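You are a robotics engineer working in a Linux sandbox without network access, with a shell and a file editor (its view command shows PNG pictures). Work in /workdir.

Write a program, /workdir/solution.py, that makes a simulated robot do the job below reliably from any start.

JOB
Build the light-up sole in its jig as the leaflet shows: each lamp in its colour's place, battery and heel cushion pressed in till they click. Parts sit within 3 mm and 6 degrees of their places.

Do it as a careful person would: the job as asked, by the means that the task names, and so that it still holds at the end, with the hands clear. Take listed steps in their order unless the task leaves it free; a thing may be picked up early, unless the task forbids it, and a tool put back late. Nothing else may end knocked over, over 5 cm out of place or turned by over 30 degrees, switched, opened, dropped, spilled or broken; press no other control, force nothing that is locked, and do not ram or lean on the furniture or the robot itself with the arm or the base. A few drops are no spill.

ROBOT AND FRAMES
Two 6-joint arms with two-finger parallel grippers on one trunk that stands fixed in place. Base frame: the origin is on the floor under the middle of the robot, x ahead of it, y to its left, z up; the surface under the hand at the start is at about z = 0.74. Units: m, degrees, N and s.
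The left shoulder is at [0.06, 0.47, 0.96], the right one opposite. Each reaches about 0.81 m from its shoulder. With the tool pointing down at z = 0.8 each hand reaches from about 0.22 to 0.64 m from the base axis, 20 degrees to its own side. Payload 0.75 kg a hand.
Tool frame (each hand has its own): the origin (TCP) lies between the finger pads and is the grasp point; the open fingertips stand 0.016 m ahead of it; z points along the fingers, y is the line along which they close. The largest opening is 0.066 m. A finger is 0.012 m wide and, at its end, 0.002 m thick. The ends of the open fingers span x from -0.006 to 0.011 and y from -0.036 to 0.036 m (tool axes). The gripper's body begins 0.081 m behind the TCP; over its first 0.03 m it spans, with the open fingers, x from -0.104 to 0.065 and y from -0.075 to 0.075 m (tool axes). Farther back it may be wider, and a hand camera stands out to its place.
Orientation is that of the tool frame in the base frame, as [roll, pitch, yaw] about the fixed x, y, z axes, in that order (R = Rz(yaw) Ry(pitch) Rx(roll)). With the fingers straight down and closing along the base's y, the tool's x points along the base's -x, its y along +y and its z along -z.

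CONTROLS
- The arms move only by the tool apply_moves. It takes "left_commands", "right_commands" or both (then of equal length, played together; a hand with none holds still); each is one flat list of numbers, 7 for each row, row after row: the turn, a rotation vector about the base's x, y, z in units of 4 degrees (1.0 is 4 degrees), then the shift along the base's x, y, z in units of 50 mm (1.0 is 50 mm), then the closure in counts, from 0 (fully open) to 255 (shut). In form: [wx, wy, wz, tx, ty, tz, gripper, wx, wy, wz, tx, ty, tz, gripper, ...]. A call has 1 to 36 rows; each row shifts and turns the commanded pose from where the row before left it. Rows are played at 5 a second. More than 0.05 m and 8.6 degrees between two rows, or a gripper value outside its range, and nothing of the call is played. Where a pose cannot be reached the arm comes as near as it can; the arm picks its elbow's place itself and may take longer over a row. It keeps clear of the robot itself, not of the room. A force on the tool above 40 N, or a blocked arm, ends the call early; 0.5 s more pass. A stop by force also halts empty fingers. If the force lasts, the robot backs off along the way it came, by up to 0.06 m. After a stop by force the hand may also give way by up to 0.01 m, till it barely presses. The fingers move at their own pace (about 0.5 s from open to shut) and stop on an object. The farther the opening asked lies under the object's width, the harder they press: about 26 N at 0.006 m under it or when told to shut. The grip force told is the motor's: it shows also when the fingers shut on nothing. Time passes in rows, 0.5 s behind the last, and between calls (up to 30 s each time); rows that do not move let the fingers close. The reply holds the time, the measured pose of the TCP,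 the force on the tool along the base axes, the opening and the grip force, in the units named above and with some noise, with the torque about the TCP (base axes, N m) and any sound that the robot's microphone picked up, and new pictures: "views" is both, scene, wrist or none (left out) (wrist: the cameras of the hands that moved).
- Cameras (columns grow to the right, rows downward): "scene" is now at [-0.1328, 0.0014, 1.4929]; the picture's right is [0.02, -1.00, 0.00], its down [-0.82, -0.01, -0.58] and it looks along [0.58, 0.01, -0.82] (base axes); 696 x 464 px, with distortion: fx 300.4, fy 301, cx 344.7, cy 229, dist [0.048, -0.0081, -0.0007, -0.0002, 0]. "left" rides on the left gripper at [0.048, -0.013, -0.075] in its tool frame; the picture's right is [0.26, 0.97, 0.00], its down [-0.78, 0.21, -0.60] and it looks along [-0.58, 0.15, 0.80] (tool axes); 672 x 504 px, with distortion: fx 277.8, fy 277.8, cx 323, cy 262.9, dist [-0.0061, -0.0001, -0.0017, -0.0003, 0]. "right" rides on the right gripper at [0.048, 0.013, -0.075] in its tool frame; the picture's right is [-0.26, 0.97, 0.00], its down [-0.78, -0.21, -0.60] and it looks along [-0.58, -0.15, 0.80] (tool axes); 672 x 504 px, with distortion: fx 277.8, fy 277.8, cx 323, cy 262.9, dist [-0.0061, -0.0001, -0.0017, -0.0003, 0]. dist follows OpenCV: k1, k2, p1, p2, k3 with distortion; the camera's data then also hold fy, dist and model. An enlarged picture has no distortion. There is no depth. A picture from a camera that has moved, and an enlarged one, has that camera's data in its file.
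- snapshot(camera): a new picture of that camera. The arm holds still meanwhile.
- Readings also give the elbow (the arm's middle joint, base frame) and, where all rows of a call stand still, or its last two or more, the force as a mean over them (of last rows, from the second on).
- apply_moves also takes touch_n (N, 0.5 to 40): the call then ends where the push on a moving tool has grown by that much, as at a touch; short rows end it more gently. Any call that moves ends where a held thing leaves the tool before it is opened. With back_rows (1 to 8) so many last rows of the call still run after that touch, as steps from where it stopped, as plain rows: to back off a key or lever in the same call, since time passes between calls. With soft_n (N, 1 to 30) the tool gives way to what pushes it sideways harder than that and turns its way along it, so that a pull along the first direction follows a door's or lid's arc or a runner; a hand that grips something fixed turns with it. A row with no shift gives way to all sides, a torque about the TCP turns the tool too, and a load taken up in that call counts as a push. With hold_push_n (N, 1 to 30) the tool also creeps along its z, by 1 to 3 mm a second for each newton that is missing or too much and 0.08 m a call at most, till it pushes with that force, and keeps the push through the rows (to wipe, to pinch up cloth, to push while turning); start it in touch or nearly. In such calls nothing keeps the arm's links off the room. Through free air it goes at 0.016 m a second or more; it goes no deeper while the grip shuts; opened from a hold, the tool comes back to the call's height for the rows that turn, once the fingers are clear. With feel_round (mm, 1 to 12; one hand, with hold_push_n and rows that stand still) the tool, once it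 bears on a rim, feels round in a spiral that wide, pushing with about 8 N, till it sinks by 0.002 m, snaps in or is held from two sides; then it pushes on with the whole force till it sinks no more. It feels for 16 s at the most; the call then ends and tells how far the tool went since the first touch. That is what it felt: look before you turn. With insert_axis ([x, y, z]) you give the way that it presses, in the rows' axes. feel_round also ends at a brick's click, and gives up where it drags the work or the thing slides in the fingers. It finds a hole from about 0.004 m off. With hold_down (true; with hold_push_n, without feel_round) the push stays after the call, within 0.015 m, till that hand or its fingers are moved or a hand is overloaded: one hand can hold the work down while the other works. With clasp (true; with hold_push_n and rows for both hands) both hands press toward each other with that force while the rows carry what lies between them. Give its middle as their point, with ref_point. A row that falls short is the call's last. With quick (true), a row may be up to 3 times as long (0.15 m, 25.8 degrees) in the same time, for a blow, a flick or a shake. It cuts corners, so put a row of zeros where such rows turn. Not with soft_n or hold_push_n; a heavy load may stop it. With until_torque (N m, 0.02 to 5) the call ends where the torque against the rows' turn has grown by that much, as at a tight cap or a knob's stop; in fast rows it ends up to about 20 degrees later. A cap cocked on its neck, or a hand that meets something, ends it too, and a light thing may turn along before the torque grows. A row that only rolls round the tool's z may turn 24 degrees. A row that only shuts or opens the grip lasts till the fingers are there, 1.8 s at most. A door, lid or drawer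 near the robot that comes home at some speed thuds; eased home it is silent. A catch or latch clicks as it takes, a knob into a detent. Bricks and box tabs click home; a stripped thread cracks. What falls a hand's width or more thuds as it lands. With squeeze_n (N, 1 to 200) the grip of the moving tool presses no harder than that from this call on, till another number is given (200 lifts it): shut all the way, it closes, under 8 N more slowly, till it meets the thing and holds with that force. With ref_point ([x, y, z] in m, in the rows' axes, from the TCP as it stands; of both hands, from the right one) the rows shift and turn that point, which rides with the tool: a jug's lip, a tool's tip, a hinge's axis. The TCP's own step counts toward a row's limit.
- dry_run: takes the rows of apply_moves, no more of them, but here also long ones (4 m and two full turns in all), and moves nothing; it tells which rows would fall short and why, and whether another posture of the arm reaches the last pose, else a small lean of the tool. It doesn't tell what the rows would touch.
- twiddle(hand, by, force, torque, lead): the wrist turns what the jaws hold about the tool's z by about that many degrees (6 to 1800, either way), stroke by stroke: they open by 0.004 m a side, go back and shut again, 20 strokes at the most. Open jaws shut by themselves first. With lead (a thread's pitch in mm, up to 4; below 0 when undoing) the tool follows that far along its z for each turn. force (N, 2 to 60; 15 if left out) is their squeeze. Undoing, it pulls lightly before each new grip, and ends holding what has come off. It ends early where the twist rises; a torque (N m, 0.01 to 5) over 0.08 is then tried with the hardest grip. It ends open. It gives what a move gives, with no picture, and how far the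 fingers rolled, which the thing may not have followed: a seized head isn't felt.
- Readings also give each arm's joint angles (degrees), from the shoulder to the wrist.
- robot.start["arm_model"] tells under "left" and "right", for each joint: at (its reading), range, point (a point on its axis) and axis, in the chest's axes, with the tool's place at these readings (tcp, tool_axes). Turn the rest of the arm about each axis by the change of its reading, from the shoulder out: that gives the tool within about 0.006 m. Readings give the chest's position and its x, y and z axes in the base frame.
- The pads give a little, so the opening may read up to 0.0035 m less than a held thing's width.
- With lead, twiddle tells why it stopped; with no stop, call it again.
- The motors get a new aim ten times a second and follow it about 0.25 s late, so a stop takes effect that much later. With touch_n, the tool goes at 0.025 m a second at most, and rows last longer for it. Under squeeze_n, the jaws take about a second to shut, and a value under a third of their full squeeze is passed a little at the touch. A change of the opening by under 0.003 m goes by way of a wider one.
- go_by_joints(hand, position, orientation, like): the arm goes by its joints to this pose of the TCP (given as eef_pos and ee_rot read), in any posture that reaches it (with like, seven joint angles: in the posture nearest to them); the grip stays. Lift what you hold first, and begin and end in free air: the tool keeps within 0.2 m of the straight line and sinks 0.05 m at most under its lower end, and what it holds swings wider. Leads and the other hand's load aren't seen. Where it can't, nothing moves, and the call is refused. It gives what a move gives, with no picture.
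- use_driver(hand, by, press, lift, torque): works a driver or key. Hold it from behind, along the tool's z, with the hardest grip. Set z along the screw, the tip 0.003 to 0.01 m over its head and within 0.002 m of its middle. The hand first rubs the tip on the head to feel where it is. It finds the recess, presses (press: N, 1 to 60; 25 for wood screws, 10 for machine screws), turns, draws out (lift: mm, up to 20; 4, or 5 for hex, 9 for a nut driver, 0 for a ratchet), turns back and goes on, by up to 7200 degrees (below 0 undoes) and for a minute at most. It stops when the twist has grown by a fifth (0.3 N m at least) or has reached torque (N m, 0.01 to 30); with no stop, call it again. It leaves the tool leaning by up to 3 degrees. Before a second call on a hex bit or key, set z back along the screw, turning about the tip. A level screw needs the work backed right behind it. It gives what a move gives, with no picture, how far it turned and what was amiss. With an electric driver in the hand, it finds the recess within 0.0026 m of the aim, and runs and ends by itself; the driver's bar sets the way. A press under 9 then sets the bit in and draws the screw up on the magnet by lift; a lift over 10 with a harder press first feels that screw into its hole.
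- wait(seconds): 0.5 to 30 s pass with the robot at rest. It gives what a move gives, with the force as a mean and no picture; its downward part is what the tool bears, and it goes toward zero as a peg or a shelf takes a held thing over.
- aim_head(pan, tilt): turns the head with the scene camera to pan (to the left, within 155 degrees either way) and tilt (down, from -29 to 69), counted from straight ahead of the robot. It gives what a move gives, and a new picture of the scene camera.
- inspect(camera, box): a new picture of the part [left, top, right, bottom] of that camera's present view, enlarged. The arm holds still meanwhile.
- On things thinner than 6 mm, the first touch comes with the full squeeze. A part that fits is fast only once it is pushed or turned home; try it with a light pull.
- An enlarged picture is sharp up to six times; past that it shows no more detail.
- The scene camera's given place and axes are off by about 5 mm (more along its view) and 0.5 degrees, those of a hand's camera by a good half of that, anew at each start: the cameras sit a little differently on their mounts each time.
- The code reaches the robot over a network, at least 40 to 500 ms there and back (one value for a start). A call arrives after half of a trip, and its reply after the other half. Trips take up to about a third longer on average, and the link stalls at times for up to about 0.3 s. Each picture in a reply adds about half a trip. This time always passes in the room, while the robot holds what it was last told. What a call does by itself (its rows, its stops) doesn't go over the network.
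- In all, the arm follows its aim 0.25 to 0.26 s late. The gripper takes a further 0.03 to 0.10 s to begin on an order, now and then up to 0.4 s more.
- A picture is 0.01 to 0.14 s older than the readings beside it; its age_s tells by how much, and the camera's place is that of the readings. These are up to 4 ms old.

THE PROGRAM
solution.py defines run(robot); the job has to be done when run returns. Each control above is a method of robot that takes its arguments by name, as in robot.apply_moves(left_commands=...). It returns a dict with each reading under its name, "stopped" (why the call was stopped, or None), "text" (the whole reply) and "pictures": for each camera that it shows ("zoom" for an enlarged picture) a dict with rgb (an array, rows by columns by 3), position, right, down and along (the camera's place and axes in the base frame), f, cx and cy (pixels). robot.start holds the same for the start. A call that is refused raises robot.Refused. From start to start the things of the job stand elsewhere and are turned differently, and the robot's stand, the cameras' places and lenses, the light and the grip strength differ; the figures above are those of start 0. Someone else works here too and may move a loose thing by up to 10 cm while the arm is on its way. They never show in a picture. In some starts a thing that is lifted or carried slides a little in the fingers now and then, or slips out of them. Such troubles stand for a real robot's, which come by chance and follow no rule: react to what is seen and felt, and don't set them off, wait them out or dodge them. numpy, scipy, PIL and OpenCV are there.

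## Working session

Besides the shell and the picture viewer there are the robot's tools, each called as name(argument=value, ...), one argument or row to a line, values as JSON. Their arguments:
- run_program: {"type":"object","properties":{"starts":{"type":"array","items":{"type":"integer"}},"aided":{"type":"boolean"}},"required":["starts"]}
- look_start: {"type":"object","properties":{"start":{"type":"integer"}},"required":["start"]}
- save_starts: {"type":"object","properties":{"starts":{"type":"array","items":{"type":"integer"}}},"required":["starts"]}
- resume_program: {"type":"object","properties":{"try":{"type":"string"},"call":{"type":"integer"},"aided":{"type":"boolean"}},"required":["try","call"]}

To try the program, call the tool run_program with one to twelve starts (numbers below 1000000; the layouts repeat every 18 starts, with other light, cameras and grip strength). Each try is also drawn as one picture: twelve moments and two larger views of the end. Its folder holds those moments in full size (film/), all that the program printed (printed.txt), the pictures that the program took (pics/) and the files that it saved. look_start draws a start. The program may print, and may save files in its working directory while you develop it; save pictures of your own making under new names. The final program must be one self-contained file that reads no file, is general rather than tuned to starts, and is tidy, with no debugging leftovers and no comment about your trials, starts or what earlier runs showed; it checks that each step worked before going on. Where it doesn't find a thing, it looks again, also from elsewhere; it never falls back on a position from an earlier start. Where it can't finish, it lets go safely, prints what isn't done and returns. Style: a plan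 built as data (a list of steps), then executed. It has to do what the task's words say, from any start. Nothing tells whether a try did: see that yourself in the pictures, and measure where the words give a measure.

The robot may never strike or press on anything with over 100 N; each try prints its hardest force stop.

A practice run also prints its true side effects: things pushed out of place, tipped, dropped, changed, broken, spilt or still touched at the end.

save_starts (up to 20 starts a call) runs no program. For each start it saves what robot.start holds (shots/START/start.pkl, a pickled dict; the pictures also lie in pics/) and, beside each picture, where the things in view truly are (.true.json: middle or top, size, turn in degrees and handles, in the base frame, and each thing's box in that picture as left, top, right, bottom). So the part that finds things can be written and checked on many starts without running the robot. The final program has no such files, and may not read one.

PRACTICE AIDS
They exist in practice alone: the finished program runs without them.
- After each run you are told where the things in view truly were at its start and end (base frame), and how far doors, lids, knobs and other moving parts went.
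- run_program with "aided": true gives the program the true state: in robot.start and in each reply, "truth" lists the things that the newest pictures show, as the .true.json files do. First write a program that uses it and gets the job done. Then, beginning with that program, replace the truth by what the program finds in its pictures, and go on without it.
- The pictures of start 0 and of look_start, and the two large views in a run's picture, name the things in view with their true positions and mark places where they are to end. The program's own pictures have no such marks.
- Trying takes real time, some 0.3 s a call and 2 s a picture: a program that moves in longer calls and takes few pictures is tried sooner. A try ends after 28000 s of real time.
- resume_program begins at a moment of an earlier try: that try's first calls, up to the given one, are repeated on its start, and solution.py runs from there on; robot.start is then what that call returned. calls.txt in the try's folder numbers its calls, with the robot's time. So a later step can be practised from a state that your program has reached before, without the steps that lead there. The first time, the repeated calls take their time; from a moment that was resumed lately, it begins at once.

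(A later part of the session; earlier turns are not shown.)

```bash
cd /workdir; cat src/10_geometry.py src/20_things.py src/30_arm.py
```

```text
"""Builds the light-up sole in its jig.

The scene camera finds the jig and the loose parts. Each arm first learns its own joint errors by
looking at the outsole. Every step of PLAN then picks a part, measures it in the fingers against the
outsole, sets it in and checks by camera that it sits. Lengths are in mm, angles in degrees, and a
pose is a 4 x 4 matrix.
"""
import contextlib
import copy
import itertools
import math
from collections import Counter, namedtuple
from dataclasses import dataclass

import cv2
import numpy as np
from numpy.linalg import inv, norm
from scipy.interpolate import CubicSpline
from scipy.ndimage import gaussian_filter1d
from scipy.optimize import least_squares
from scipy.spatial.transform import Rotation


class Setback(Exception):
    """An attempt went wrong; looking again and trying anew may mend it."""


# ---------------------------------------------------------------------------------------- geometry

def turn(axis, degrees):
    i, j = {'x': (1, 2), 'y': (2, 0), 'z': (0, 1)}[axis]
    pose = np.eye(4)
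    pose[i, i] = pose[j, j] = math.cos(math.radians(degrees))
    pose[j, i] = math.sin(math.radians(degrees))
    pose[i, j] = -pose[j, i]
    return pose


def shift(x=0.0, y=0.0, z=0.0):
    pose = np.eye(4)
    pose[:3, 3] = x, y, z
    return pose


def nudge(change):
    """The pose made of a shift (first three numbers) and a rotation vector (last three)."""
    pose = shift(*change[:3])
    pose[:3, :3] = cv2.Rodrigues(np.radians(np.asarray(change[3:], float)))[0]
    return pose


def gap(start, end):
    """The shift and the rotation vector that lead from one pose to another, in the outer axes."""
    twist = Rotation.from_matrix(end[:3, :3] @ start[:3, :3].T).as_rotvec(degrees=True)
    return np.r_[end[:3, 3] - start[:3, 3], twist]


def put(pose, points):
    return np.asarray(points, float) @ pose[:3, :3].T + pose[:3, 3]


def yaw_of(pose):
    return math.degrees(math.atan2(pose[1, 0], pose[0, 0]))


def lean_of(pose):
    return math.degrees(math.acos(np.clip(pose[2, 2], -1, 1)))


def level(pose, z):
    """The pose set upright at the given height."""
    return shift(pose[0, 3], pose[1, 3], z) @ turn('z', yaw_of(pose))


def wrap(degrees, period=360):
    return (degrees + period / 2) % period - period / 2


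def crossing(first, second):
    """The point of the second line that is nearest to the first; each is given by two points."""
    ways = np.column_stack([first[1] - first[0], second[0] - second[1]])
    return second[0] - ways[:, 1] * np.linalg.lstsq(ways, second[0] - first[0], rcond=None)[0][1]


def at_height(outline, z):
    return np.c_[outline, np.full(len(outline), float(z))]


def circle(diameter, corners=32):
    angles = np.linspace(0, 2 * np.pi, corners, endpoint=False)
    return diameter / 2 * np.c_[np.cos(angles), np.sin(angles)]


def oblong(length, width, radius):
    """A rectangle whose corners are rounded off in three facets, anticlockwise."""
    angles = np.radians([90 * corner + 30 * facet for corner in range(4) for facet in range(4)])
    sides = np.repeat([(1, 1), (-1, 1), (-1, -1), (1, -1)], 4, axis=0)
    return sides * (length / 2 - radius, width / 2 - radius) + radius * np.c_[np.cos(angles), np.sin(angles)]


def smooth(knots, count=128):
    curve = CubicSpline(np.arange(len(knots) + 1), knots + knots[:1], bc_type='periodic')
    return curve(np.linspace(0, len(knots), count, endpoint=False))


def inset(outline, by):
    ahead = np.roll(outline, -1, axis=0) - np.roll(outline, 1, axis=0)
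    return outline + by * ahead[:, ::-1] * (-1, 1) / norm(ahead, axis=1, keepdims=True)


def block(xs, ys, zs):
    return np.array(list(itertools.product(xs, ys, zs)), float)


def trace(corners, spacing, closed=True):
    """Evenly spaced points along a line of corners, and the line's direction at each."""
    corners = np.vstack([corners, corners[:1]]) if closed else np.asarray(corners, float)
    legs = np.diff(corners, axis=0)
    lengths = np.maximum(norm(legs, axis=1), 1e-9)
    ends = np.cumsum(lengths)
    way = np.arange(spacing / 2, ends[-1], spacing)
    leg = np.searchsorted(ends, way)
    directions = legs[leg] / lengths[leg, None]
    return corners[leg + 1] - directions * (ends[leg] - way)[:, None], directions


def join(edges):
    return tuple(np.vstack(column) for column in zip(*edges))


# ------------------------------------------------------------------------- the things, and the plan

TABLE_Z = 740.0
SOLE_Z = 762.0  # the outsole's top face, which also carries the sole's axes: x to the toe, z up

OUTSOLE = smooth([
    (106.5, 0), (106.8, 8.8), (103.8, 17.9), (96.5, 26.9), (83.9, 35.2), (65.1, 41.4), (40.6, 43.0),
    (15.9, 39.5), (-3.7, 35.3), (-20.3, 33.6), (-38.4, 33.7), (-60.1, 34.0), (-82.3, 31.6), (-96.7, 25.0),
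    (-103.3, 16.6), (-106.3, 8.2), (-107.0, 0), (-106.1, -8.2), (-102.9, -16.5), (-96.1, -24.8),
    (-81.7, -31.4), (-60.3, -34.1), (-39.7, -35.0), (-21.8, -36.7), (-3.7, -39.4), (17.3, -42.3),
    (40.5, -42.8), (61.6, -39.2), (78.5, -33.0), (90.9, -25.4), (99.1, -17.1), (104.0, -8.6)])
HEEL_HOLE = (-71.06, 0.42)
JIG_PINS = [(-110, -18.5), (-110, 20), (-9.5, -44.5), (-9.5, 42), (101.5, -24), (102, 31)]
ROUND = 10  # a round part is planned for in turns of this size

# Where the jaws may take a part: the place, the way the fingers lean, the width, how far down the
# fingers reach, and how much less fit this grip is for setting the part in.
Grip = namedtuple('Grip', 'x y heading width depth risk', defaults=[0])


class Kind:
    """A sort of part: an upright prism with a bevelled top edge, its origin in the middle of its foot.

    repeat is a turn after which it looks the same.
    """

    def __init__(self, name, tint, outline, height, bevel, repeat, grips):
        self.name, self.tint, self.outline, self.height = name, tint, outline, height
        self.repeat, self.grips = repeat, grips
        self.top = at_height(inset(outline, bevel), height)
        self.corners = np.vstack([at_height(outline, 0), at_height(outline, height - bevel), self.top])
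        self.radius = norm(outline, axis=1).max()

    def alike(self, pose):
        return [pose @ turn('z', yaw) for yaw in range(0, 360, self.repeat)]

    def above(self, height):
        """The corners of what shows of the part when it is sunk in up to this height."""
        return np.maximum(self.corners, (-math.inf, -math.inf, height))


def box_kind(name, tint, length, width, height, radius, bevel, depth, more_grips=()):
    grips = [Grip(0, 0, heading, across, reach, risk) for heading, across in ((0, width), (90, length))
             for reach, risk in ((depth, across > 52), (min(depth - 1, 5.5), 4))]
    for skew in (-18, 0, 18):  # makeshifts, by the near end, for fetching it from afar
        grips += [Grip(radius + 4 - length / 2, 0, skew, width + abs(skew) / 7, 5.5, math.inf),
                  Grip(0, min(radius + 4 - width / 2, 0), 90 + skew, length + abs(skew) / 7, 5.5, math.inf)]
    return Kind(name, tint, oblong(length, width, radius), height, bevel, 180, [*grips, *more_grips])


def round_kind(name, tint, diameter, height, bevel, depths):
    grips = [Grip(0, 0, 0, diameter, depth, 3 * rank) for rank, depth in enumerate(depths)]
    return Kind(name, tint, circle(diameter), height, bevel, ROUND, grips)


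def ring_grip(bearing, side):
    """A grip with one finger in the midsole's heel hole: good for sliding it, not for lifting it."""
    x, y, _ = put(shift(*HEEL_HOLE) @ turn('z', bearing), (19.5, 2.5 * side, 0))
    return Grip(x, y, bearing + 90 * side, 21, 8)


MODULE = box_kind('flasher module', 'green', 42, 34, 10, radius=5, bevel=0.6, depth=5.5)
STIFFENER = box_kind('stiffener', 'grey', 58, 15, 14, radius=3, bevel=0.6, depth=8)
PAD = box_kind('forefoot pad', 'yellow', 48, 30, 14, radius=12, bevel=1, depth=8, more_grips=[
    Grip(0, 0, 75, 48, 8, 1), Grip(0, 0, 105, 48, 8, 1), Grip(0, 0, 45, 44.4, 8, 6), Grip(0, 0, 135, 44.4, 8, 6)])
BATTERY = box_kind('battery', 'grey', 24, 16, 11, radius=2, bevel=0.6, depth=6)
CUSHION = round_kind('heel cushion', 'red', 30.2, 10, bevel=2, depths=(6, 5))
LAMPS = RED, GREEN, BLUE = [round_kind(f'{tint} lamp', tint, 14, 15, bevel=2.5, depths=(9.5, 7, 5.5))
                            for tint in ('red', 'green', 'blue')]
MIDSOLE = Kind('midsole', 'grey', inset(OUTSOLE, 4.9), 17, 0, 360, [
    Grip(x, 0, heading + skew, 58.5, 12, risk) for heading in (0, 180)
    for x, skew, risk in ((-48, 0, 0), (-58, 0, 0.2), (-68, 0, 1), (-70, -9, 3), (-70, 9, 3))])
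RING_GRIPS = [ring_grip(bearing, side) for bearing in range(90, 271, 30) for side in (-1, 1)]

Part = namedtuple('Part', 'kind pose')


@dataclass(frozen=True, eq=False)
class Step:
    kind: Kind
    seat: tuple  # where the part's foot belongs, in the sole's axes
    rim: float = 0  # the height at which it begins to go in
    mouth: np.ndarray = None  # the outline of its pocket in the outsole
    base: Kind = None  # the part that it clicks into

    @property
    def depth(self):
        return self.rim - self.seat[2]

    @property
    def catches(self):
        """How many parts have clicked in once this step is done."""
        return sum(step.base is not None for step in PLAN[:PLAN.index(self) + 1])


LAMP_MOUTH = circle(14.5)
PLAN = [
    Step(MODULE, (*HEEL_HOLE, -6), mouth=oblong(42.7, 34.7, 5.4)),
    Step(STIFFENER, (-11.16, -0.55, -6), mouth=oblong(58.7, 15.8, 3.4)),
    Step(PAD, (57.78, 1.46, -6), mouth=oblong(48.8, 30.8, 12.4)),
    Step(BATTERY, (*HEEL_HOLE, -1.8), rim=4, base=MODULE),
    Step(BLUE, (-32.13, 22.61, -6), mouth=LAMP_MOUTH),
    Step(RED, (11.83, 27.38, -6), mouth=LAMP_MOUTH),
    Step(GREEN, (55.81, 31.67, -6), mouth=LAMP_MOUTH),
    Step(RED, (-32.16, -24.61, -6), mouth=LAMP_MOUTH),
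    Step(GREEN, (11.81, -30.68, -6), mouth=LAMP_MOUTH),
    Step(BLUE, (55.78, -29.41, -6), mouth=LAMP_MOUTH),
    Step(MIDSOLE, (-0.5, 0, 0), rim=9),
    Step(CUSHION, (-71.56, 0.42, 12.5), rim=17, base=MIDSOLE),
]
KINDS = list(dict.fromkeys(step.kind for step in PLAN))


# ---------------------------------------------------------------------------------------- the arms

UPPER_ARM, FOREARM, HAND, ELBOW_SET = 305.95, 299.86, 199.76, 11.236
JOINT_LOW = np.array([-173, -98, 16, -171, 10, -174])
JOINT_HIGH = np.array([173, 69.5, 168, 171, 122, 174])
FULL_OPENING = 66.0
TIP = np.array([3.5, 0, 16])  # the middle of the fingertips, in the tool's axes
TIP_HALF = 4.8
CARRY_Z = 792.0
STIFFNESS = np.radians([170, 120, 220, 16, 70, 15]) * 1000  # N mm a degree
# How far the joints come to rest from their aims: after turning down, after turning up, in a slow descent.
LAG = np.array([[0.19, 2.7, 0.65, 0.1, 0.2, 0.1], [-0.08, 0.4, 0.15, -0.1, -0.05, -0.1]])
REST = np.array([0.05, 0.5, 0.38, 0, 0.07, 0])
ERROR_SPREAD = np.repeat([4, 8, 3, 0.3], [6, 3, 3, 3])


def reserve(joints):
    """How far the joints stay from the ends of their ranges."""
    return np.minimum(joints - JOINT_LOW, JOINT_HIGH - joints).min()


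def tool_pointing(heading, tilt):
    """The tool with level jaws, its fingers leaning towards the heading and its camera on top."""
    return turn('z', heading) @ turn('y', -tilt) @ turn('x', 180)


def finger_section(opening, side, back):
    """The corners of a finger at some way back from its tip."""
    xs = TIP[0] - TIP_HALF - 0.36 * back, TIP[0] + TIP_HALF + 0.28 * back
    ys = side * (opening / 2 + 0.1 * back), side * (opening / 2 + 2.2 + 0.44 * back)
    return block(xs, ys, [TIP[2] - back])


def finger_edges(opening):
    """The outline of the fingertips, as the hand's camera sees it."""
    lines = np.array([[(11.8, 11, -2), (8.6, 3.7, 14.5)], [(7.3, 0, 16), (-0.2, 0, 16)], [(-1.8, 0.15, 14.5), (-8.4, 2, -4)]])
    return join(trace(((line + (0, opening / 2, 0)) * (1, side, 1))[::side], 1.0, closed=False)
                for side in (-1, 1) for line in lines)


def finger_bodies(opening):
    """Convex bodies that hold all that the hand's camera sees of the fingers."""
    bodies = []
    for side in (-1, 1):
        bodies.append(np.vstack([finger_section(opening, side, back) for back in (0, 55)]))
        bodies.append(block((-26, 24), side * (opening / 2 + np.array([6, 60])), (-36, -56)))
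    return bodies


GRIPPER_BODY = np.vstack([
    block(np.linspace(-28, 28, 5), np.linspace(-75, 75, 16), [-78]),
    block((40, 64), (-25, 0, 25), (-70, -100)),
    block((-50, -65, -80, -95), (-25, 0, 25), [-90]),
    block([-106], (-25, 0, 25), (-108, -140))])


def gripper_points(opening):
    backs = (0, 2, 4, 7, 10, 14, 18, 24, 32, 42, 54, 68)
    rings = [finger_section(opening, side, back) for side in (-1, 1) for back in backs]
    return np.vstack(rings + [(ring[:2] + ring[2:]) / 2 for ring in rings] + [GRIPPER_BODY])


class Link:
    """The robot, with its newest readings."""

    def __init__(self, robot):
        self.robot, self.readings = robot, robot.start
        self.catches = 0  # how many have been heard to take, and not to let go again

    def call(self, control, **arguments):
        try:
            reply = getattr(self.robot, control)(**arguments)
        except self.robot.Refused as refusal:
            raise Setback(f'{control} was refused: {refusal}') from refusal
        if 'left_eef_pos' in reply:
            self.readings = reply
        heard = str(reply.get('heard'))
        self.catches += heard.count('snap') + heard.count('click') - heard.count('pop')
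        return reply


class Arm:
    """One arm: its kinematics, corrected by what its camera has seen, and moves that allow for friction."""

    def __init__(self, link, side):
        self.link, self.side = link, side
        self.sign = -1 if side == 'left' else 1
        self.shoulder = np.array([60, -470 * self.sign, 960.0])
        self.errors = np.zeros(15)  # of the six joints, of the shoulder's place, of the camera's mount
        self.sightings = []  # (joint readings, the camera's true pose)
        start = link.readings
        self.mount = inv(self.read_pose()) @ camera_pose(start['pictures'][side])
        view, edges = View(start['pictures'][side], self.mount), finger_edges(self.opening)
        fit = fit_edges(view, 1 - np.clip(view.rgb[..., 2] / 160, 0, 1), lambda pose: edges, np.eye(4),
                        (3, 3, 3, 0.1, 0.1, 0.1), 8)
        self.tip_seen = put(inv(self.mount) @ fit.pose, TIP) if fit.share > 0.75 else None
        self.read = None, None  # the newest readings, and the joint angles worked out from them
        self.aim = self.joints.copy()
        self.closure = 0.0
        self.parked = False

    # ---- readings

    def reading(self, name):
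        return np.array(self.link.readings[f'{self.side}_{name}'], float)

    @property
    def opening(self):
        return 1000 * float(self.reading('opening'))

    def read_pose(self):
        pose = shift(*1000 * self.reading('eef_pos'))
        pose[:3, :3] = Rotation.from_euler('xyz', self.reading('ee_rot'), degrees=True).as_matrix()
        return pose

    @property
    def joints(self):
        """The joint angles, made finer with the help of the tool's pose."""
        if self.read[0] is not self.link.readings:
            joints = np.delete(self.reading('joint angles'), 2)
            weights = np.repeat([1 / 0.1, 1 / 0.04], 3)
            system = np.vstack([self.jacobian(joints) * weights[:, None], np.eye(6) / 0.03])
            misfit = np.r_[gap(self.chain(joints), self.read_pose()) * weights, np.zeros(6)]
            self.read = self.link.readings, joints + np.linalg.lstsq(system, misfit, rcond=None)[0]
        return self.read[1]

    # ---- kinematics

    def chain(self, joints):
        waist, shoulder, elbow, roll, pitch, spin = joints
        return (shift(*self.shoulder) @ turn('z', self.sign * waist) @ turn('y', shoulder + ELBOW_SET)
                @ shift(z=UPPER_ARM) @ turn('y', elbow - ELBOW_SET) @ shift(z=FOREARM)
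                @ turn('z', self.sign * roll) @ turn('y', pitch) @ shift(z=HAND) @ turn('z', self.sign * spin))

    def jacobian(self, joints):
        here = self.chain(joints)
        return np.array([gap(here, self.chain(joints + step)) for step in np.eye(6) / 100]).T * 100

    def tool(self, joints=None, errors=None):
        """Where the tool truly is at these joint readings."""
        errors = self.errors if errors is None else errors
        return shift(*errors[6:9]) @ self.chain((self.joints if joints is None else joints) + errors[:6])

    def camera(self, joints=None, errors=None):
        errors = self.errors if errors is None else errors
        return self.tool(joints, errors) @ self.mount @ nudge(errors[9:])

    def solve(self, pose):
        """The joint readings at which the tool truly has this pose, whatever the joints' ranges."""
        x, y, z = pose[:3, 3] - HAND * pose[:3, 2] - self.shoulder - self.errors[6:9]
        reach = min(max(math.hypot(x, y, z), 50), UPPER_ARM + FOREARM - 0.01)
        bend = math.degrees(math.acos((reach ** 2 - UPPER_ARM ** 2 - FOREARM ** 2) / (2 * UPPER_ARM * FOREARM)))
        rise = math.acos((reach ** 2 + UPPER_ARM ** 2 - FOREARM ** 2) / (2 * UPPER_ARM * reach))
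        upper, waist = math.degrees(math.atan2(math.hypot(x, y), z) - rise), math.degrees(math.atan2(y, x))
        wrist = (turn('z', waist) @ turn('y', upper + bend)).T @ pose
        roll, spin = np.degrees([math.atan2(wrist[1, 2], wrist[0, 2]), math.atan2(wrist[2, 1], -wrist[2, 0])])
        return wrap(np.array([self.sign * waist, upper - ELBOW_SET, bend + ELBOW_SET,
                              self.sign * roll, lean_of(wrist), self.sign * spin]) - self.errors[:6])

    def nearest(self, pose, near):
        """The joint readings, within half a turn of those given, that lean the least from a pose."""
        joints = near + wrap(self.solve(pose) - near)
        if reserve(joints) >= 0:
            return joints
        return least_squares(lambda trial: gap(self.tool(trial), pose) * np.repeat([5, 1], 3),
                             np.clip(joints, JOINT_LOW, JOINT_HIGH), bounds=(JOINT_LOW, JOINT_HIGH), max_nfev=15).x

    def above(self, pose, height):
        return self.nearest(shift(z=height) @ pose, self.solve(pose))

    def calibrate(self):
        """Fits the arm's errors to all sightings of the outsole."""
        def misfit(errors):
            rows = [gap(self.camera(joints, errors), seen) / np.repeat([0.4, 0.15], 3)
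                    for joints, seen in self.sightings]
            if self.tip_seen is not None:
                rows.append((put(self.mount @ nudge(errors[9:]), self.tip_seen) - TIP) / 0.2)
            return np.concatenate(rows + [errors / ERROR_SPREAD])

        self.errors = least_squares(misfit, self.errors, loss='soft_l1', f_scale=2).x
        note('errors', len(self.sightings), self.errors, np.abs(misfit(self.errors)[:6 * len(self.sightings)]).max())

    # ---- moves

    def send(self, aims):
        """Plays joint aims as rows, split up where they lie too far apart."""
        rows, start, self.parked = [], self.aim, False
        for aim in aims:
            change = gap(self.chain(start), self.chain(aim))
            pieces = int(max(norm(change[:3]) / 46, norm(change[3:]) / 8)) + 1
            rows += [start + (aim - start) * (k + 1) / pieces for k in range(pieces)]
            start = aim
        for first in range(0, len(rows), 36):
            batch, commands = [self.aim] + rows[first:first + 36], []
            for before, aim in zip(batch, batch[1:]):
                change = gap(self.chain(before), self.chain(aim))
                commands += [*change[3:] / 4, *change[:3] / 50, self.closure]
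            reply = self.link.call('apply_moves', **{f'{self.side}_commands': list(map(float, commands))})
            self.aim = batch[-1]
            if reply['stopped']:
                self.aim = self.joints.copy()
                raise Setback(f'the {self.side} arm was {reply["stopped"]}')

    def follow(self, path):
        """Takes the joints along a path, leading each by its lag, and leaves them free of strain."""
        here, lag, aims = self.joints, LAG.mean(axis=0), []
        ways = np.zeros(6, int)
        for joints in path:
            moving = np.abs(joints - here) > 0.004
            ways = np.where(moving, np.sign(joints - here), ways).astype(int)
            lag = np.where(ways == 0, lag, LAG[(ways > 0).astype(int), range(6)])
            aims.append(joints - lag)
            here = joints
        self.send(aims + [aims[-1]] * 2 + [here - LAG.mean(axis=0)])

    def glide(self, pose, pace=20.0):
        """Moves the tool in a straight line, by at most pace a row."""
        start, goal = self.tool(), self.nearest(pose, self.joints)
        change = gap(start, self.tool(goal))
        rows = int(max(norm(change[:3]) / pace, norm(change[3:]) / 6)) + 1
        path = []
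        for share in np.arange(1, rows) / rows:
            between = self.joints + share * (goal - self.joints)
            astray = start[:3, 3] + share * change[:3] - self.tool(between)[:3, 3]
            between[:3] += np.linalg.solve(self.jacobian(between + self.errors[:6])[:3, :3], astray)
            path.append(between)
        self.follow(path + [goal])

    def steer(self, poses, pushes=0.0):
        """A slow descent through these poses, the fingertips pressing down with so many newtons."""
        aims, waist = [], self.joints[0]
        for pose, push in zip(poses, np.broadcast_to(pushes, len(poses))):
            joints = self.nearest(pose, self.joints)
            if norm(gap(self.tool(joints), pose)) > 4.5:
                raise Setback(f'the {self.side} arm cannot reach that far')
            tip = put(self.tool(joints), TIP)
            levers = np.array([tip[2] - put(self.tool(joints + step), TIP)[2] for step in np.degrees(np.eye(6)) / 1e4]) * 1e4
            aims.append(joints - REST + push * levers / STIFFNESS)
            aims[-1][0] += np.clip(3 * (joints[0] - waist), -0.12, 0.12)
        self.send(aims)

    def swing(self, start, goal, points):
        """A path by the joints, raised wherever one of the tool's points would dip too low."""
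        steps = int((np.abs(goal - start) / (3.5, 3.5, 3.5, 6, 6, 7.5)).max()) + 1
        floor = min(CARRY_Z, *(put(self.tool(joints), points)[:, 2].min() for joints in (start, goal)))
        path = []
        for share in np.arange(1, steps) / steps:
            joints = start + share * (goal - start)
            for _ in range(3):
                lowest = min(put(self.tool(joints), points), key=lambda point: point[2])
                joints[1] -= math.degrees(max(floor - lowest[2], 0) / norm((lowest - self.shoulder)[:2]))
            path.append(joints)
        return path + [goal]

    def travel(self, goal, terrain, load=np.zeros((0, 3))):
        """Goes to these joint angles over the things on the table; load is what the jaws hold."""
        points = np.vstack([gripper_points(self.opening), load])
        drawn_in = [np.array([joints[0], 5, 100, 0, 65, joints[5]]) for joints in (self.joints, goal)]
        for stops in ([self.joints, goal], [self.joints, *drawn_in, goal]):
            path = [joints for leg in zip(stops, stops[1:]) for joints in self.swing(*leg, points)]
            if all(terrain.clearance(put(self.tool(joints), points), 'roomy') > 0 for joints in path[1:-2]):
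                break
        self.follow(path)

    def set_jaws(self, opening):
        self.closure = float(np.clip(255 * (1 - opening / FULL_OPENING), 0, 255))
        self.send([self.aim] * 3)

    def park(self, terrain):
        """Goes out of the way, and there tells the robot its aim outright: that drifts from row to row."""
        self.travel(np.array([-25, -30, 120, 0, 85, np.clip(self.joints[5], -120, 120)]), terrain)
        aim = self.joints - LAG.mean(axis=0)
        pose = self.chain(aim)
        self.link.call('go_by_joints', hand=self.side, position=list(pose[:3, 3] / 1000),
                       orientation=list(Rotation.from_matrix(pose[:3, :3]).as_euler('xyz', degrees=True)),
                       like=list(np.insert(aim, 2, 0)))
        self.aim, self.parked = aim, True

    # ---- the hand's camera

    def look(self, at=None):
        """A picture from the hand, enlarged on the given points if there are any."""
        picture = self.link.robot.start['pictures'][self.side]
        if at is None:
            picture = self.link.call('snapshot', camera=self.side)['pictures'][self.side]
        else:
            box = View(picture, self.camera()).box_round(at)
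            picture = self.link.call('inspect', camera=self.side, box=box)['pictures']['zoom']
        return View(picture, self.camera()).without(put(self.tool(), body) for body in finger_bodies(self.opening))


class Descent:
    """Lowers something that rides with the tool towards a pose, and learns from each step how to aim."""

    MOST_TRIM = np.array([10, 10, 4, 0, 0, 4])

    def __init__(self, arm, rider, goal):
        self.arm, self.rider, self.goal = arm, rider, goal
        self.trim = np.zeros(6)
        lever = goal[:3, 3] - arm.shoulder
        self.arc = -lever[:2] * lever[2] / (lever[:2] @ lever[:2])  # how the shoulder's give carries it sideways

    def miss(self):
        return gap(self.goal, self.arm.tool() @ self.rider)

    def tool_at(self, offset):
        pose = turn('z', self.trim[5]) @ self.goal
        pose[:3, 3] = self.goal[:3, 3] + self.trim[:3] + offset
        return pose @ inv(self.rider)

    def rise(self, height, pace=20.0):
        self.arm.glide(self.tool_at((0, 0, height)), pace)

    def sink(self, height, pace=2.0):
        """Goes down through free air to this height over the goal."""
        start = self.miss()[2]
        heights = np.linspace(start, height, int(abs(start - height) / pace) + 2)[1:]
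        self.arm.steer([self.tool_at((0, 0, z)) for z in heights])
        miss = self.miss()
        astray = np.r_[miss[:2] - self.arc * (miss[2] - height), (miss[2] - height) / 2, 0, 0, miss[5]]
        self.trim = np.clip(self.trim - 0.5 * astray, -self.MOST_TRIM, self.MOST_TRIM)
        note('    sink', height, miss, self.arm.joints - self.arm.aim)
        return miss

    def bear(self, offsets, pushes):
        """Goes through these offsets from the goal while pressing down lightly."""
        self.arm.steer([self.tool_at(offset) for offset in offsets], pushes)
        note('    bear', np.max(pushes), self.miss(), self.arm.reading('force'))
        return self.miss()

    def centre(self, goal):
        """Slides what is in its opening, and has play there, to right under this goal."""
        self.goal = goal
        for _ in range(6):
            miss = self.miss()
            if norm(miss[:2]) < 0.4:
                break
            self.trim[[0, 1, 5]] -= 0.7 * miss[[0, 1, 5]]
            self.bear([(0, 0, -1)] * 2, 1.5)
        note('CENTRED', _, self.miss())
```

```bash
cd /workdir; cat src/40_vision.py
```

```text
# ------------------------------------------------------------------------------------------ seeing

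def camera_pose(picture):
    pose = shift(*1000 * np.array(picture['position']))
    axes = np.array([picture[axis] for axis in ('right', 'down', 'along')]).T
    pose[:3, :3] = Rotation.from_matrix(axes).as_matrix()
    return pose


def sample(image, pixels, outside=None):
    border = dict(borderMode=cv2.BORDER_REPLICATE) if outside is None else dict(borderValue=outside)
    return cv2.remap(image, np.asarray(pixels, np.float32), None, cv2.INTER_LINEAR, **border)


def fill(image, outline, value=1):
    cv2.fillPoly(image, [np.round(np.asarray(outline) * 16).astype(np.int32)], value, shift=4)


def hull(points):
    return cv2.convexHull(np.asarray(points, np.float32))[:, 0]


class View:
    """A picture, with the pose of its camera and a note of what is hidden in it."""

    def __init__(self, picture, pose):
        self.picture, self.pose = picture, pose
        self.rgb = np.asarray(picture['rgb'], np.float32)
        self.focal = np.array([picture['f'], picture.get('fy', picture['f'])])
        self.centre = np.array([picture['cx'], picture['cy']])
        self.bend = picture.get('dist', np.zeros(5))
        self.size = np.array(self.rgb.shape[1::-1])
        self.clear = np.ones(self.rgb.shape[:2], np.float32)
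        self.tints = {}

    def pixels(self, points):
        local = put(inv(self.pose), points)
        x, y = np.moveaxis(np.clip(local[..., :2] / np.maximum(local[..., 2:], 1), -4, 4), -1, 0)
        k1, k2, p1, p2, _ = self.bend
        square = np.minimum(x * x + y * y, 3)
        swell = 1 + square * (k1 + square * k2)
        bent = np.stack([x * swell + 2 * p1 * x * y + p2 * (square + 2 * x * x),
                         y * swell + 2 * p2 * x * y + p1 * (square + 2 * y * y)], axis=-1)
        return self.centre + self.focal * bent

    def cast(self, points, z):
        """Where points appear on the level plane at this height."""
        eye = self.pose[:3, 3]
        rays = np.asarray(points) - eye
        return (eye + rays * (z - eye[2]) / np.minimum(rays[..., 2:], -1))[..., :2]

    def grain(self, point):
        """The size of a pixel at a point."""
        return put(inv(self.pose), point)[2] / self.focal[0]

    def box_round(self, points):
        pixels = self.pixels(points)
        low, high = pixels.min(axis=0), pixels.max(axis=0)
        size = self.size * np.clip(((high - low) / self.size).max(), 1 / 6, 0.99)
        corner = np.clip((low + high - size) / 2, 0, self.size - size)
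        return [int(value) for value in (*corner, *corner + size)]

    def without(self, bodies, margin=1.2):
        """The same view, with all that these convex bodies cover marked as hidden."""
        view = copy.copy(self)
        view.clear = self.clear.copy()
        for body in bodies:
            outline = hull(self.pixels(body))
            fill(view.clear, outline, 0)
            width = int(np.clip(2 * margin / self.grain(body[0]), 1, 60))
            cv2.polylines(view.clear, [np.round(outline).astype(np.int32)], True, 0, width)
        return view

    def sees(self, points):
        return sample(self.clear, self.pixels(points)[None], outside=0)[0] > 0.99

    def tint(self, name):
        """How much each pixel looks like the named colour, from 0 to 1."""
        if not self.tints:
            red, green, blue = np.moveaxis(cv2.GaussianBlur(self.rgb, (0, 0), 0.7), -1, 0)
            low, high = np.minimum(np.minimum(red, green), blue), np.maximum(np.maximum(red, green), blue)
            value = high + 8
            blueness, strength = (blue - np.maximum(red, green)) / value, (high - low) / value
            bluish = (blueness > 0.07) & (blueness < 0.42) & (green > red) & (high > 60)
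            usual = [np.median(image[bluish]) if bluish.mean() > 0.08 else default  # those of the table
                     for image, default in ((blueness, 0.25), (strength, 0.42), (high, 130))]
            grey = 1.8 - 2.2 * (high - low) / np.maximum(value, 0.6 * usual[2]) / usual[1]
            whitest = np.percentile(low, 99.5)
            self.tints = {name: np.clip(image, 0, 1) for name, image in {
                'red': (red - np.maximum(green, blue)) / value / 0.4 - 0.3,
                'green': (green - np.maximum(red, blue)) / value / 0.22 - 0.2,
                'blue': (blueness - usual[0]) / 0.24 - 0.15,
                'yellow': (np.minimum(red, green) - blue) / value / 0.4 - 0.25,
                'grey': grey,
                'dark': np.minimum(grey, 2.6 - 3.2 * low / max(whitest, 1.4 * usual[2])),
                'white': low / whitest,
                'table': np.float32(bluish & (blueness > 0.55 * usual[0]))}.items()}
            self.tints['light'] = high / usual[2]
        return self.tints[name]


class Chart:
    """A level patch of ground, seen from straight above."""

    def __init__(self, low, high, z, step=1.0):
        self.low, self.z, self.step = np.array(low, float), z, step
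        self.shape = tuple(np.ceil((np.array(high) - self.low) / step).astype(int)[::-1])

    def cells(self, points):
        return (np.asarray(points)[..., :2] - self.low) / self.step

    def points(self, cells):
        return self.low + self.step * np.asarray(cells)

    def of(self, view, *images):
        pixels = np.zeros((*self.shape, 2), np.float32)
        for rows in np.array_split(np.arange(self.shape[0]), 12):
            ground = self.points(np.dstack(np.meshgrid(np.arange(self.shape[1]), rows)))
            pixels[rows] = view.pixels(np.insert(ground, 2, self.z, axis=2))
        return [sample(image.astype(np.float32), pixels, outside=0) for image in images]

    def drawing(self, *outlines):
        image = np.zeros(self.shape, np.uint8)
        for outline in outlines:
            fill(image, self.cells(outline))
        return image


def edge_offsets(channel, pixels, normals, reach):
    """How far along each normal the channel drops from inside to outside, and by how much."""
    steps = np.arange(-reach - 3, reach + 3.01, 0.5)
    lines = pixels[:, None] + steps[:, None] * normals[:, None]
    sideways = normals[:, None, ::-1] * (1, -1)
    profiles = sum(sample(channel, lines + k * sideways) for k in (-1, 0, 1)) / 3
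    drop = -5 * gaussian_filter1d(profiles, 2, axis=1, order=1, mode='nearest')
    rows = np.arange(len(drop))
    peak = 5 + (drop * np.exp(-0.5 * (steps / reach) ** 2))[:, 5:-5].argmax(axis=1)
    peak += drop[rows[:, None], peak[:, None] + np.arange(-3, 4)].argmax(axis=1) - 3
    before, at, after = (drop[rows, peak + k] for k in (-1, 0, 1))
    return steps[peak] + 0.25 * np.clip((before - after) / np.minimum(before - 2 * at + after, -1e-9), -2, 2), at


Fit = namedtuple('Fit', 'pose share count')  # the share of the edge points in view that agree, and their number


def fit_edges(view, channel, edges, guess, spread, reach, pivot=np.eye(4)):
    """Moves a pose until its model edges lie on the picture's edges.

    edges(pose) gives points and directions in the model's axes, with the channel high on their left.
    spread tells how far the guess may be off in each of the six freedoms of a pivot that is fixed to
    the model; reach, how far in the picture.
    """
    def moved(by):
        return guess @ pivot @ nudge(by[:6]) @ inv(pivot)

    change, grain = np.zeros(7), view.grain(guess[:3, 3])  # the seventh: how far blur swells the edges
    prior = 1 / np.r_[spread, 0.15] ** 2
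    agree, inside = np.zeros(0, bool), 0
    for width in np.geomspace(max(reach / grain, 3), 2.5, 6):
        pose = moved(change)
        points, directions = edges(pose)
        shown = view.sees(put(pose, points))
        points, directions, inside = points[shown], directions[shown], shown.sum()
        if inside < 6:
            return Fit(pose, 0, 0)
        pixels = view.pixels(put(pose, points))
        ahead = view.pixels(put(pose, points + 0.01 * directions)) - pixels
        normals = ahead[:, ::-1] * (-1, 1) / np.maximum(norm(ahead, axis=1, keepdims=True), 1e-12)
        offsets, drops = edge_offsets(channel, pixels, normals, round(width * 2) / 2)
        offsets, strong = offsets - change[6] / grain, drops > 0.08
        slopes = [((view.pixels(put(moved(change[:6] + step), points)) - pixels) * normals).sum(axis=1) * 100
                  for step in np.eye(6) / 100]
        slopes = np.column_stack(slopes + [np.full(inside, 1 / grain)])
        noise, move = max(0.2 / grain, 0.4), np.zeros(7)
        for tolerance in np.geomspace(width, max(width / 6, noise / 2), 6):
            weights = strong / (1 + ((offsets - slopes @ move) / tolerance) ** 2) ** 2 / noise ** 2
            move = np.linalg.solve(slopes.T @ (slopes * weights[:, None]) + np.diag(prior),
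                                   slopes.T @ (weights * offsets) - prior * change)
        change = change + move
        agree = strong & (np.abs(offsets - slopes @ move) < max(0.4 / grain, 0.8))
    return Fit(moved(change), agree.sum() / inside, agree.sum())


def outline_edges(outline, z, hole=False, spacing=1.5):
    points, directions = trace(at_height(outline, z), spacing)
    return points, -directions if hole else directions


def silhouette(view, pose, corners, hole=False, spacing=1.0):
    """The edges that outline a convex body in this view."""
    pixels = view.pixels(put(pose, corners)).astype(np.float32)
    return trace(corners[cv2.convexHull(pixels, clockwise=not hole, returnPoints=False)[:, 0]], spacing)


def sole_edges(view, pose, done):
    """The edges of the outsole's white face: its outline, its pockets, and the parts that are in them."""
    edges = [outline_edges(OUTSOLE, 0)]
    for step in PLAN:
        if step.mouth is not None:
            corners = at_height(step.mouth + step.seat[:2], 0)
            if step in done:
                corners = np.vstack([corners, step.kind.above(step.depth) + step.seat])
            edges.append(silhouette(view, pose, corners, hole=True, spacing=1.5))
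    return join(edges)


def match_sole(view, around, reach, yaws, scales=(1,)):
    """The outsole's rough pose, from its white face and three pockets."""
    chart = Chart(around[:2, 3] - reach - 125, around[:2, 3] + reach + 125, SOLE_Z, step=2.0)
    white, = chart.of(view, view.tint('white'))
    stencil, best = Chart((-125, -125), (125, 125), 0, step=2.0), (-1, around)
    for yaw, scale in itertools.product(yaws, scales):
        spin = turn('z', yaw_of(around) + yaw)
        outlines = [OUTSOLE] + [step.mouth + step.seat[:2] for step in PLAN[:3]]
        face, *pockets = (scale * put(spin, at_height(outline, 0)) for outline in outlines)
        pattern = (stencil.drawing(face) - stencil.drawing(*pockets)).astype(np.float32)
        near = cv2.dilate(stencil.drawing(face), np.ones((13, 13), np.uint8))
        pattern = (pattern - pattern[near > 0].mean()) * near
        _, score, _, corner = cv2.minMaxLoc(cv2.matchTemplate(white, pattern / norm(pattern), cv2.TM_CCORR))
        if score > best[0]:
            eye = view.pose[:3, 3]
            middle = np.r_[chart.points(corner) + 125, SOLE_Z]
            best = score, shift(*eye + (middle - eye) / scale) @ spin
    return best[1]


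def fit_sole(view, guess, spread, reach, done=()):
    return fit_edges(view, view.tint('white'), lambda pose: sole_edges(view, pose, done), guess, spread, reach)


def part_edges(view, kind, pose, sunk):
    """The edges by which a part is measured: its outline as this view has it, or that of its top."""
    if kind is MIDSOLE:
        return join([outline_edges(kind.outline, kind.height),
                     outline_edges(circle(30.8) + HEEL_HOLE, kind.height, hole=True)])
    mirrors_table = kind is STIFFENER and pose[2, 3] < TABLE_Z + 4 and view.grain(pose[:3, 3]) < 0.5
    if kind is BATTERY or mirrors_table:
        return outline_edges(inset(kind.outline, 0.2), kind.height, spacing=1.0)
    points, directions = silhouette(view, pose, kind.above(sunk))
    if kind not in LAMPS:
        return points, directions
    dome = points[:, 2] > 12  # a lamp's side mirrors what is round it
    glare = np.median(sample(view.tint(kind.tint), view.pixels(put(pose, at_height(circle(7), kind.height)))[None])) < 0.4
    white = circle(9 if glare else 4.6)  # its whole top, or only the spot in the middle
    return join([(points[dome], directions[dome]), outline_edges(white, kind.height, hole=True, spacing=0.8)])


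def colour_of(view, kind):
    return view.tint({MIDSOLE: 'white', BATTERY: 'white', STIFFENER: 'dark'}.get(kind, kind.tint))


def has_its_colour(view, kind, pose):
    """Whether the picture has a part's colour where the upper part of it would be."""
    points = np.vstack([kind.top * (0.7, 0.7, 1), at_height(inset(kind.outline, 1), kind.height - 2)])
    return sample(colour_of(view, kind), view.pixels(put(pose, points))[None]).mean() > 0.4


def fit_part(view, kind, guess, spread, reach, sunk=0, pivot=np.eye(4)):
    channel = colour_of(view, kind)
    if kind in LAMPS:
        channel = channel * np.minimum(view.tint('light'), 1) ** 2  # their colour bleeds into the dark jig
    spread = (*spread[:5], 0.01 if kind.repeat == ROUND else spread[5])
    return fit_edges(view, channel, lambda pose: part_edges(view, kind, pose, sunk), guess, spread, reach, pivot)


def shadow(view, chart, kind, pose):
    """The area that a part covers in a chart."""
    if kind is MIDSOLE:
        image = chart.drawing(*(view.cast(put(pose, at_height(kind.outline, z)), chart.z) for z in (0, 8, kind.height)))
        return image - chart.drawing(view.cast(put(pose, at_height(circle(22) + HEEL_HOLE, 12)), chart.z)) * image
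    corners = kind.top if kind is BATTERY else kind.corners
    return chart.drawing(hull(view.cast(put(pose, corners), chart.z)))


def explain(view, chart, blob, kinds):
    """The part on the table that best accounts for a blob, and how well (from 0 to 1)."""
    middle = np.argwhere(blob).mean(axis=0)[::-1]
    best = 0, None
    for kind in kinds:
        for yaw in range(0, kind.repeat, 10 if kind.repeat == ROUND else 6):
            pose = shift(*chart.points(middle), TABLE_Z) @ turn('z', yaw)
            cover = shadow(view, chart, kind, pose)
            if not 0.4 < cover.sum() / blob.sum() < 2.5:
                break
            pose = shift(*(middle - np.argwhere(cover).mean(axis=0)[::-1]) * chart.step) @ pose
            cover = shadow(view, chart, kind, pose)
            score = (cover & blob).sum() / (cover | blob).sum()
            if score > best[0]:
                best = score, Part(kind, pose)
    return best


def find_parts(view, chart, jig, sole):
    """The loose parts that lie whole within a chart of this view."""
    tints = list(dict.fromkeys(kind.tint for kind in KINDS))
    clear, *images = chart.of(view, view.clear, *map(view.tint, tints))
    unseen = cv2.dilate(np.pad(clear[1:-1, 1:-1] < 0.99, 1, constant_values=True).astype(np.uint8), np.ones((3, 3)))
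    parts = []
    for tint, image in zip(tints, images):
        taken = chart.drawing(*(hull(view.cast(body, chart.z)) for body in (jig if tint == 'grey' else sole)))
        taken = cv2.dilate(taken, np.ones((int(5 / chart.step) | 1,) * 2)) | (tint == 'grey') & (clear < 0.99)
        mask = ((image > (0.3 if tint == 'red' else 0.5)) & (taken == 0)).astype(np.uint8)
        width = int((5 if tint == 'grey' else 2) / chart.step) | 1
        mask = cv2.morphologyEx(mask, cv2.MORPH_OPEN, cv2.getStructuringElement(cv2.MORPH_ELLIPSE, (width, width)))
        for border in cv2.findContours(mask, cv2.RETR_EXTERNAL, cv2.CHAIN_APPROX_NONE)[0]:
            area = cv2.contourArea(border) * chart.step ** 2
            if not 60 < area < 22000 or unseen[border[:, 0, 1], border[:, 0, 0]].mean() > 0.35:
                continue
            outline = chart.points(border[:, 0])
            room = 15 + 0.3 * math.sqrt(area)
            patch = Chart(outline.min(axis=0) - room, outline.max(axis=0) + room, chart.z, chart.step)
            blob = patch.drawing(outline if area > 6000 else hull(outline))
            if area > 6000:
                blob &= patch.of(view, view.tint('light'))[0] > 0.45
            score, part = explain(view, patch, blob, [kind for kind in KINDS if kind.tint == tint])
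            if score > 0.55:
                fit = fit_part(view, part.kind, part.pose, (3, 3, 0.01, 0.01, 0.01, 8), 2.5)
                parts.append((score, Part(part.kind, level(fit.pose, TABLE_Z)) if fit.share > 0.6 else part))
    return parts


def find_newcomer(view, earlier, kind, middle):
    """The pose of a part that lies near the jig now and did not in an earlier view, or None."""
    reach = np.array([85, 165]) + 2 * kind.radius
    chart = Chart(middle[:2] - reach, middle[:2] + reach, SOLE_Z)
    now, before = (np.dstack(chart.of(seen, *cv2.split(cv2.GaussianBlur(seen.rgb, (0, 0), 1)))) for seen in (view, earlier))
    before *= np.median(now, axis=(0, 1)) / np.median(before, axis=(0, 1))
    changed = np.clip(np.abs(now - before).max(axis=2) / (0.2 * before.max(axis=2) + 12) - 0.4, 0, 1)
    colour = 1 - view.tint('table') if kind.tint == 'grey' else np.minimum(2 * view.tint(kind.tint), 1)
    changed = cv2.morphologyEx(changed * chart.of(view, view.clear * colour)[0], cv2.MORPH_OPEN, np.ones((3, 3)))
    room = kind.radius + kind.height + 8
    stencil, best = Chart(middle[:2] - room, middle[:2] + room, SOLE_Z), (0.35, None)
    for yaw in range(0, kind.repeat, 10 if kind.repeat == ROUND else 4):
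        pose = shift(*middle[:2], SOLE_Z) @ turn('z', yaw)
        layers = [view.cast(put(pose, at_height(kind.outline, z)), SOLE_Z) for z in np.linspace(0, kind.height, 5)]
        cover = stencil.drawing(*layers)
        inner, outer = cover - cv2.erode(cover, np.ones((11, 11))), cv2.dilate(cover, np.ones((11, 11))) - cover
        pattern = (inner / inner.sum() - outer / outer.sum()).astype(np.float32)
        _, score, _, corner = cv2.minMaxLoc(cv2.matchTemplate(changed, pattern, cv2.TM_CCORR))
        if score > best[0]:
            best = score, shift(*chart.points(corner) - stencil.low) @ pose
    note('newcomer', kind.name, best[0])
    return best[1]
```

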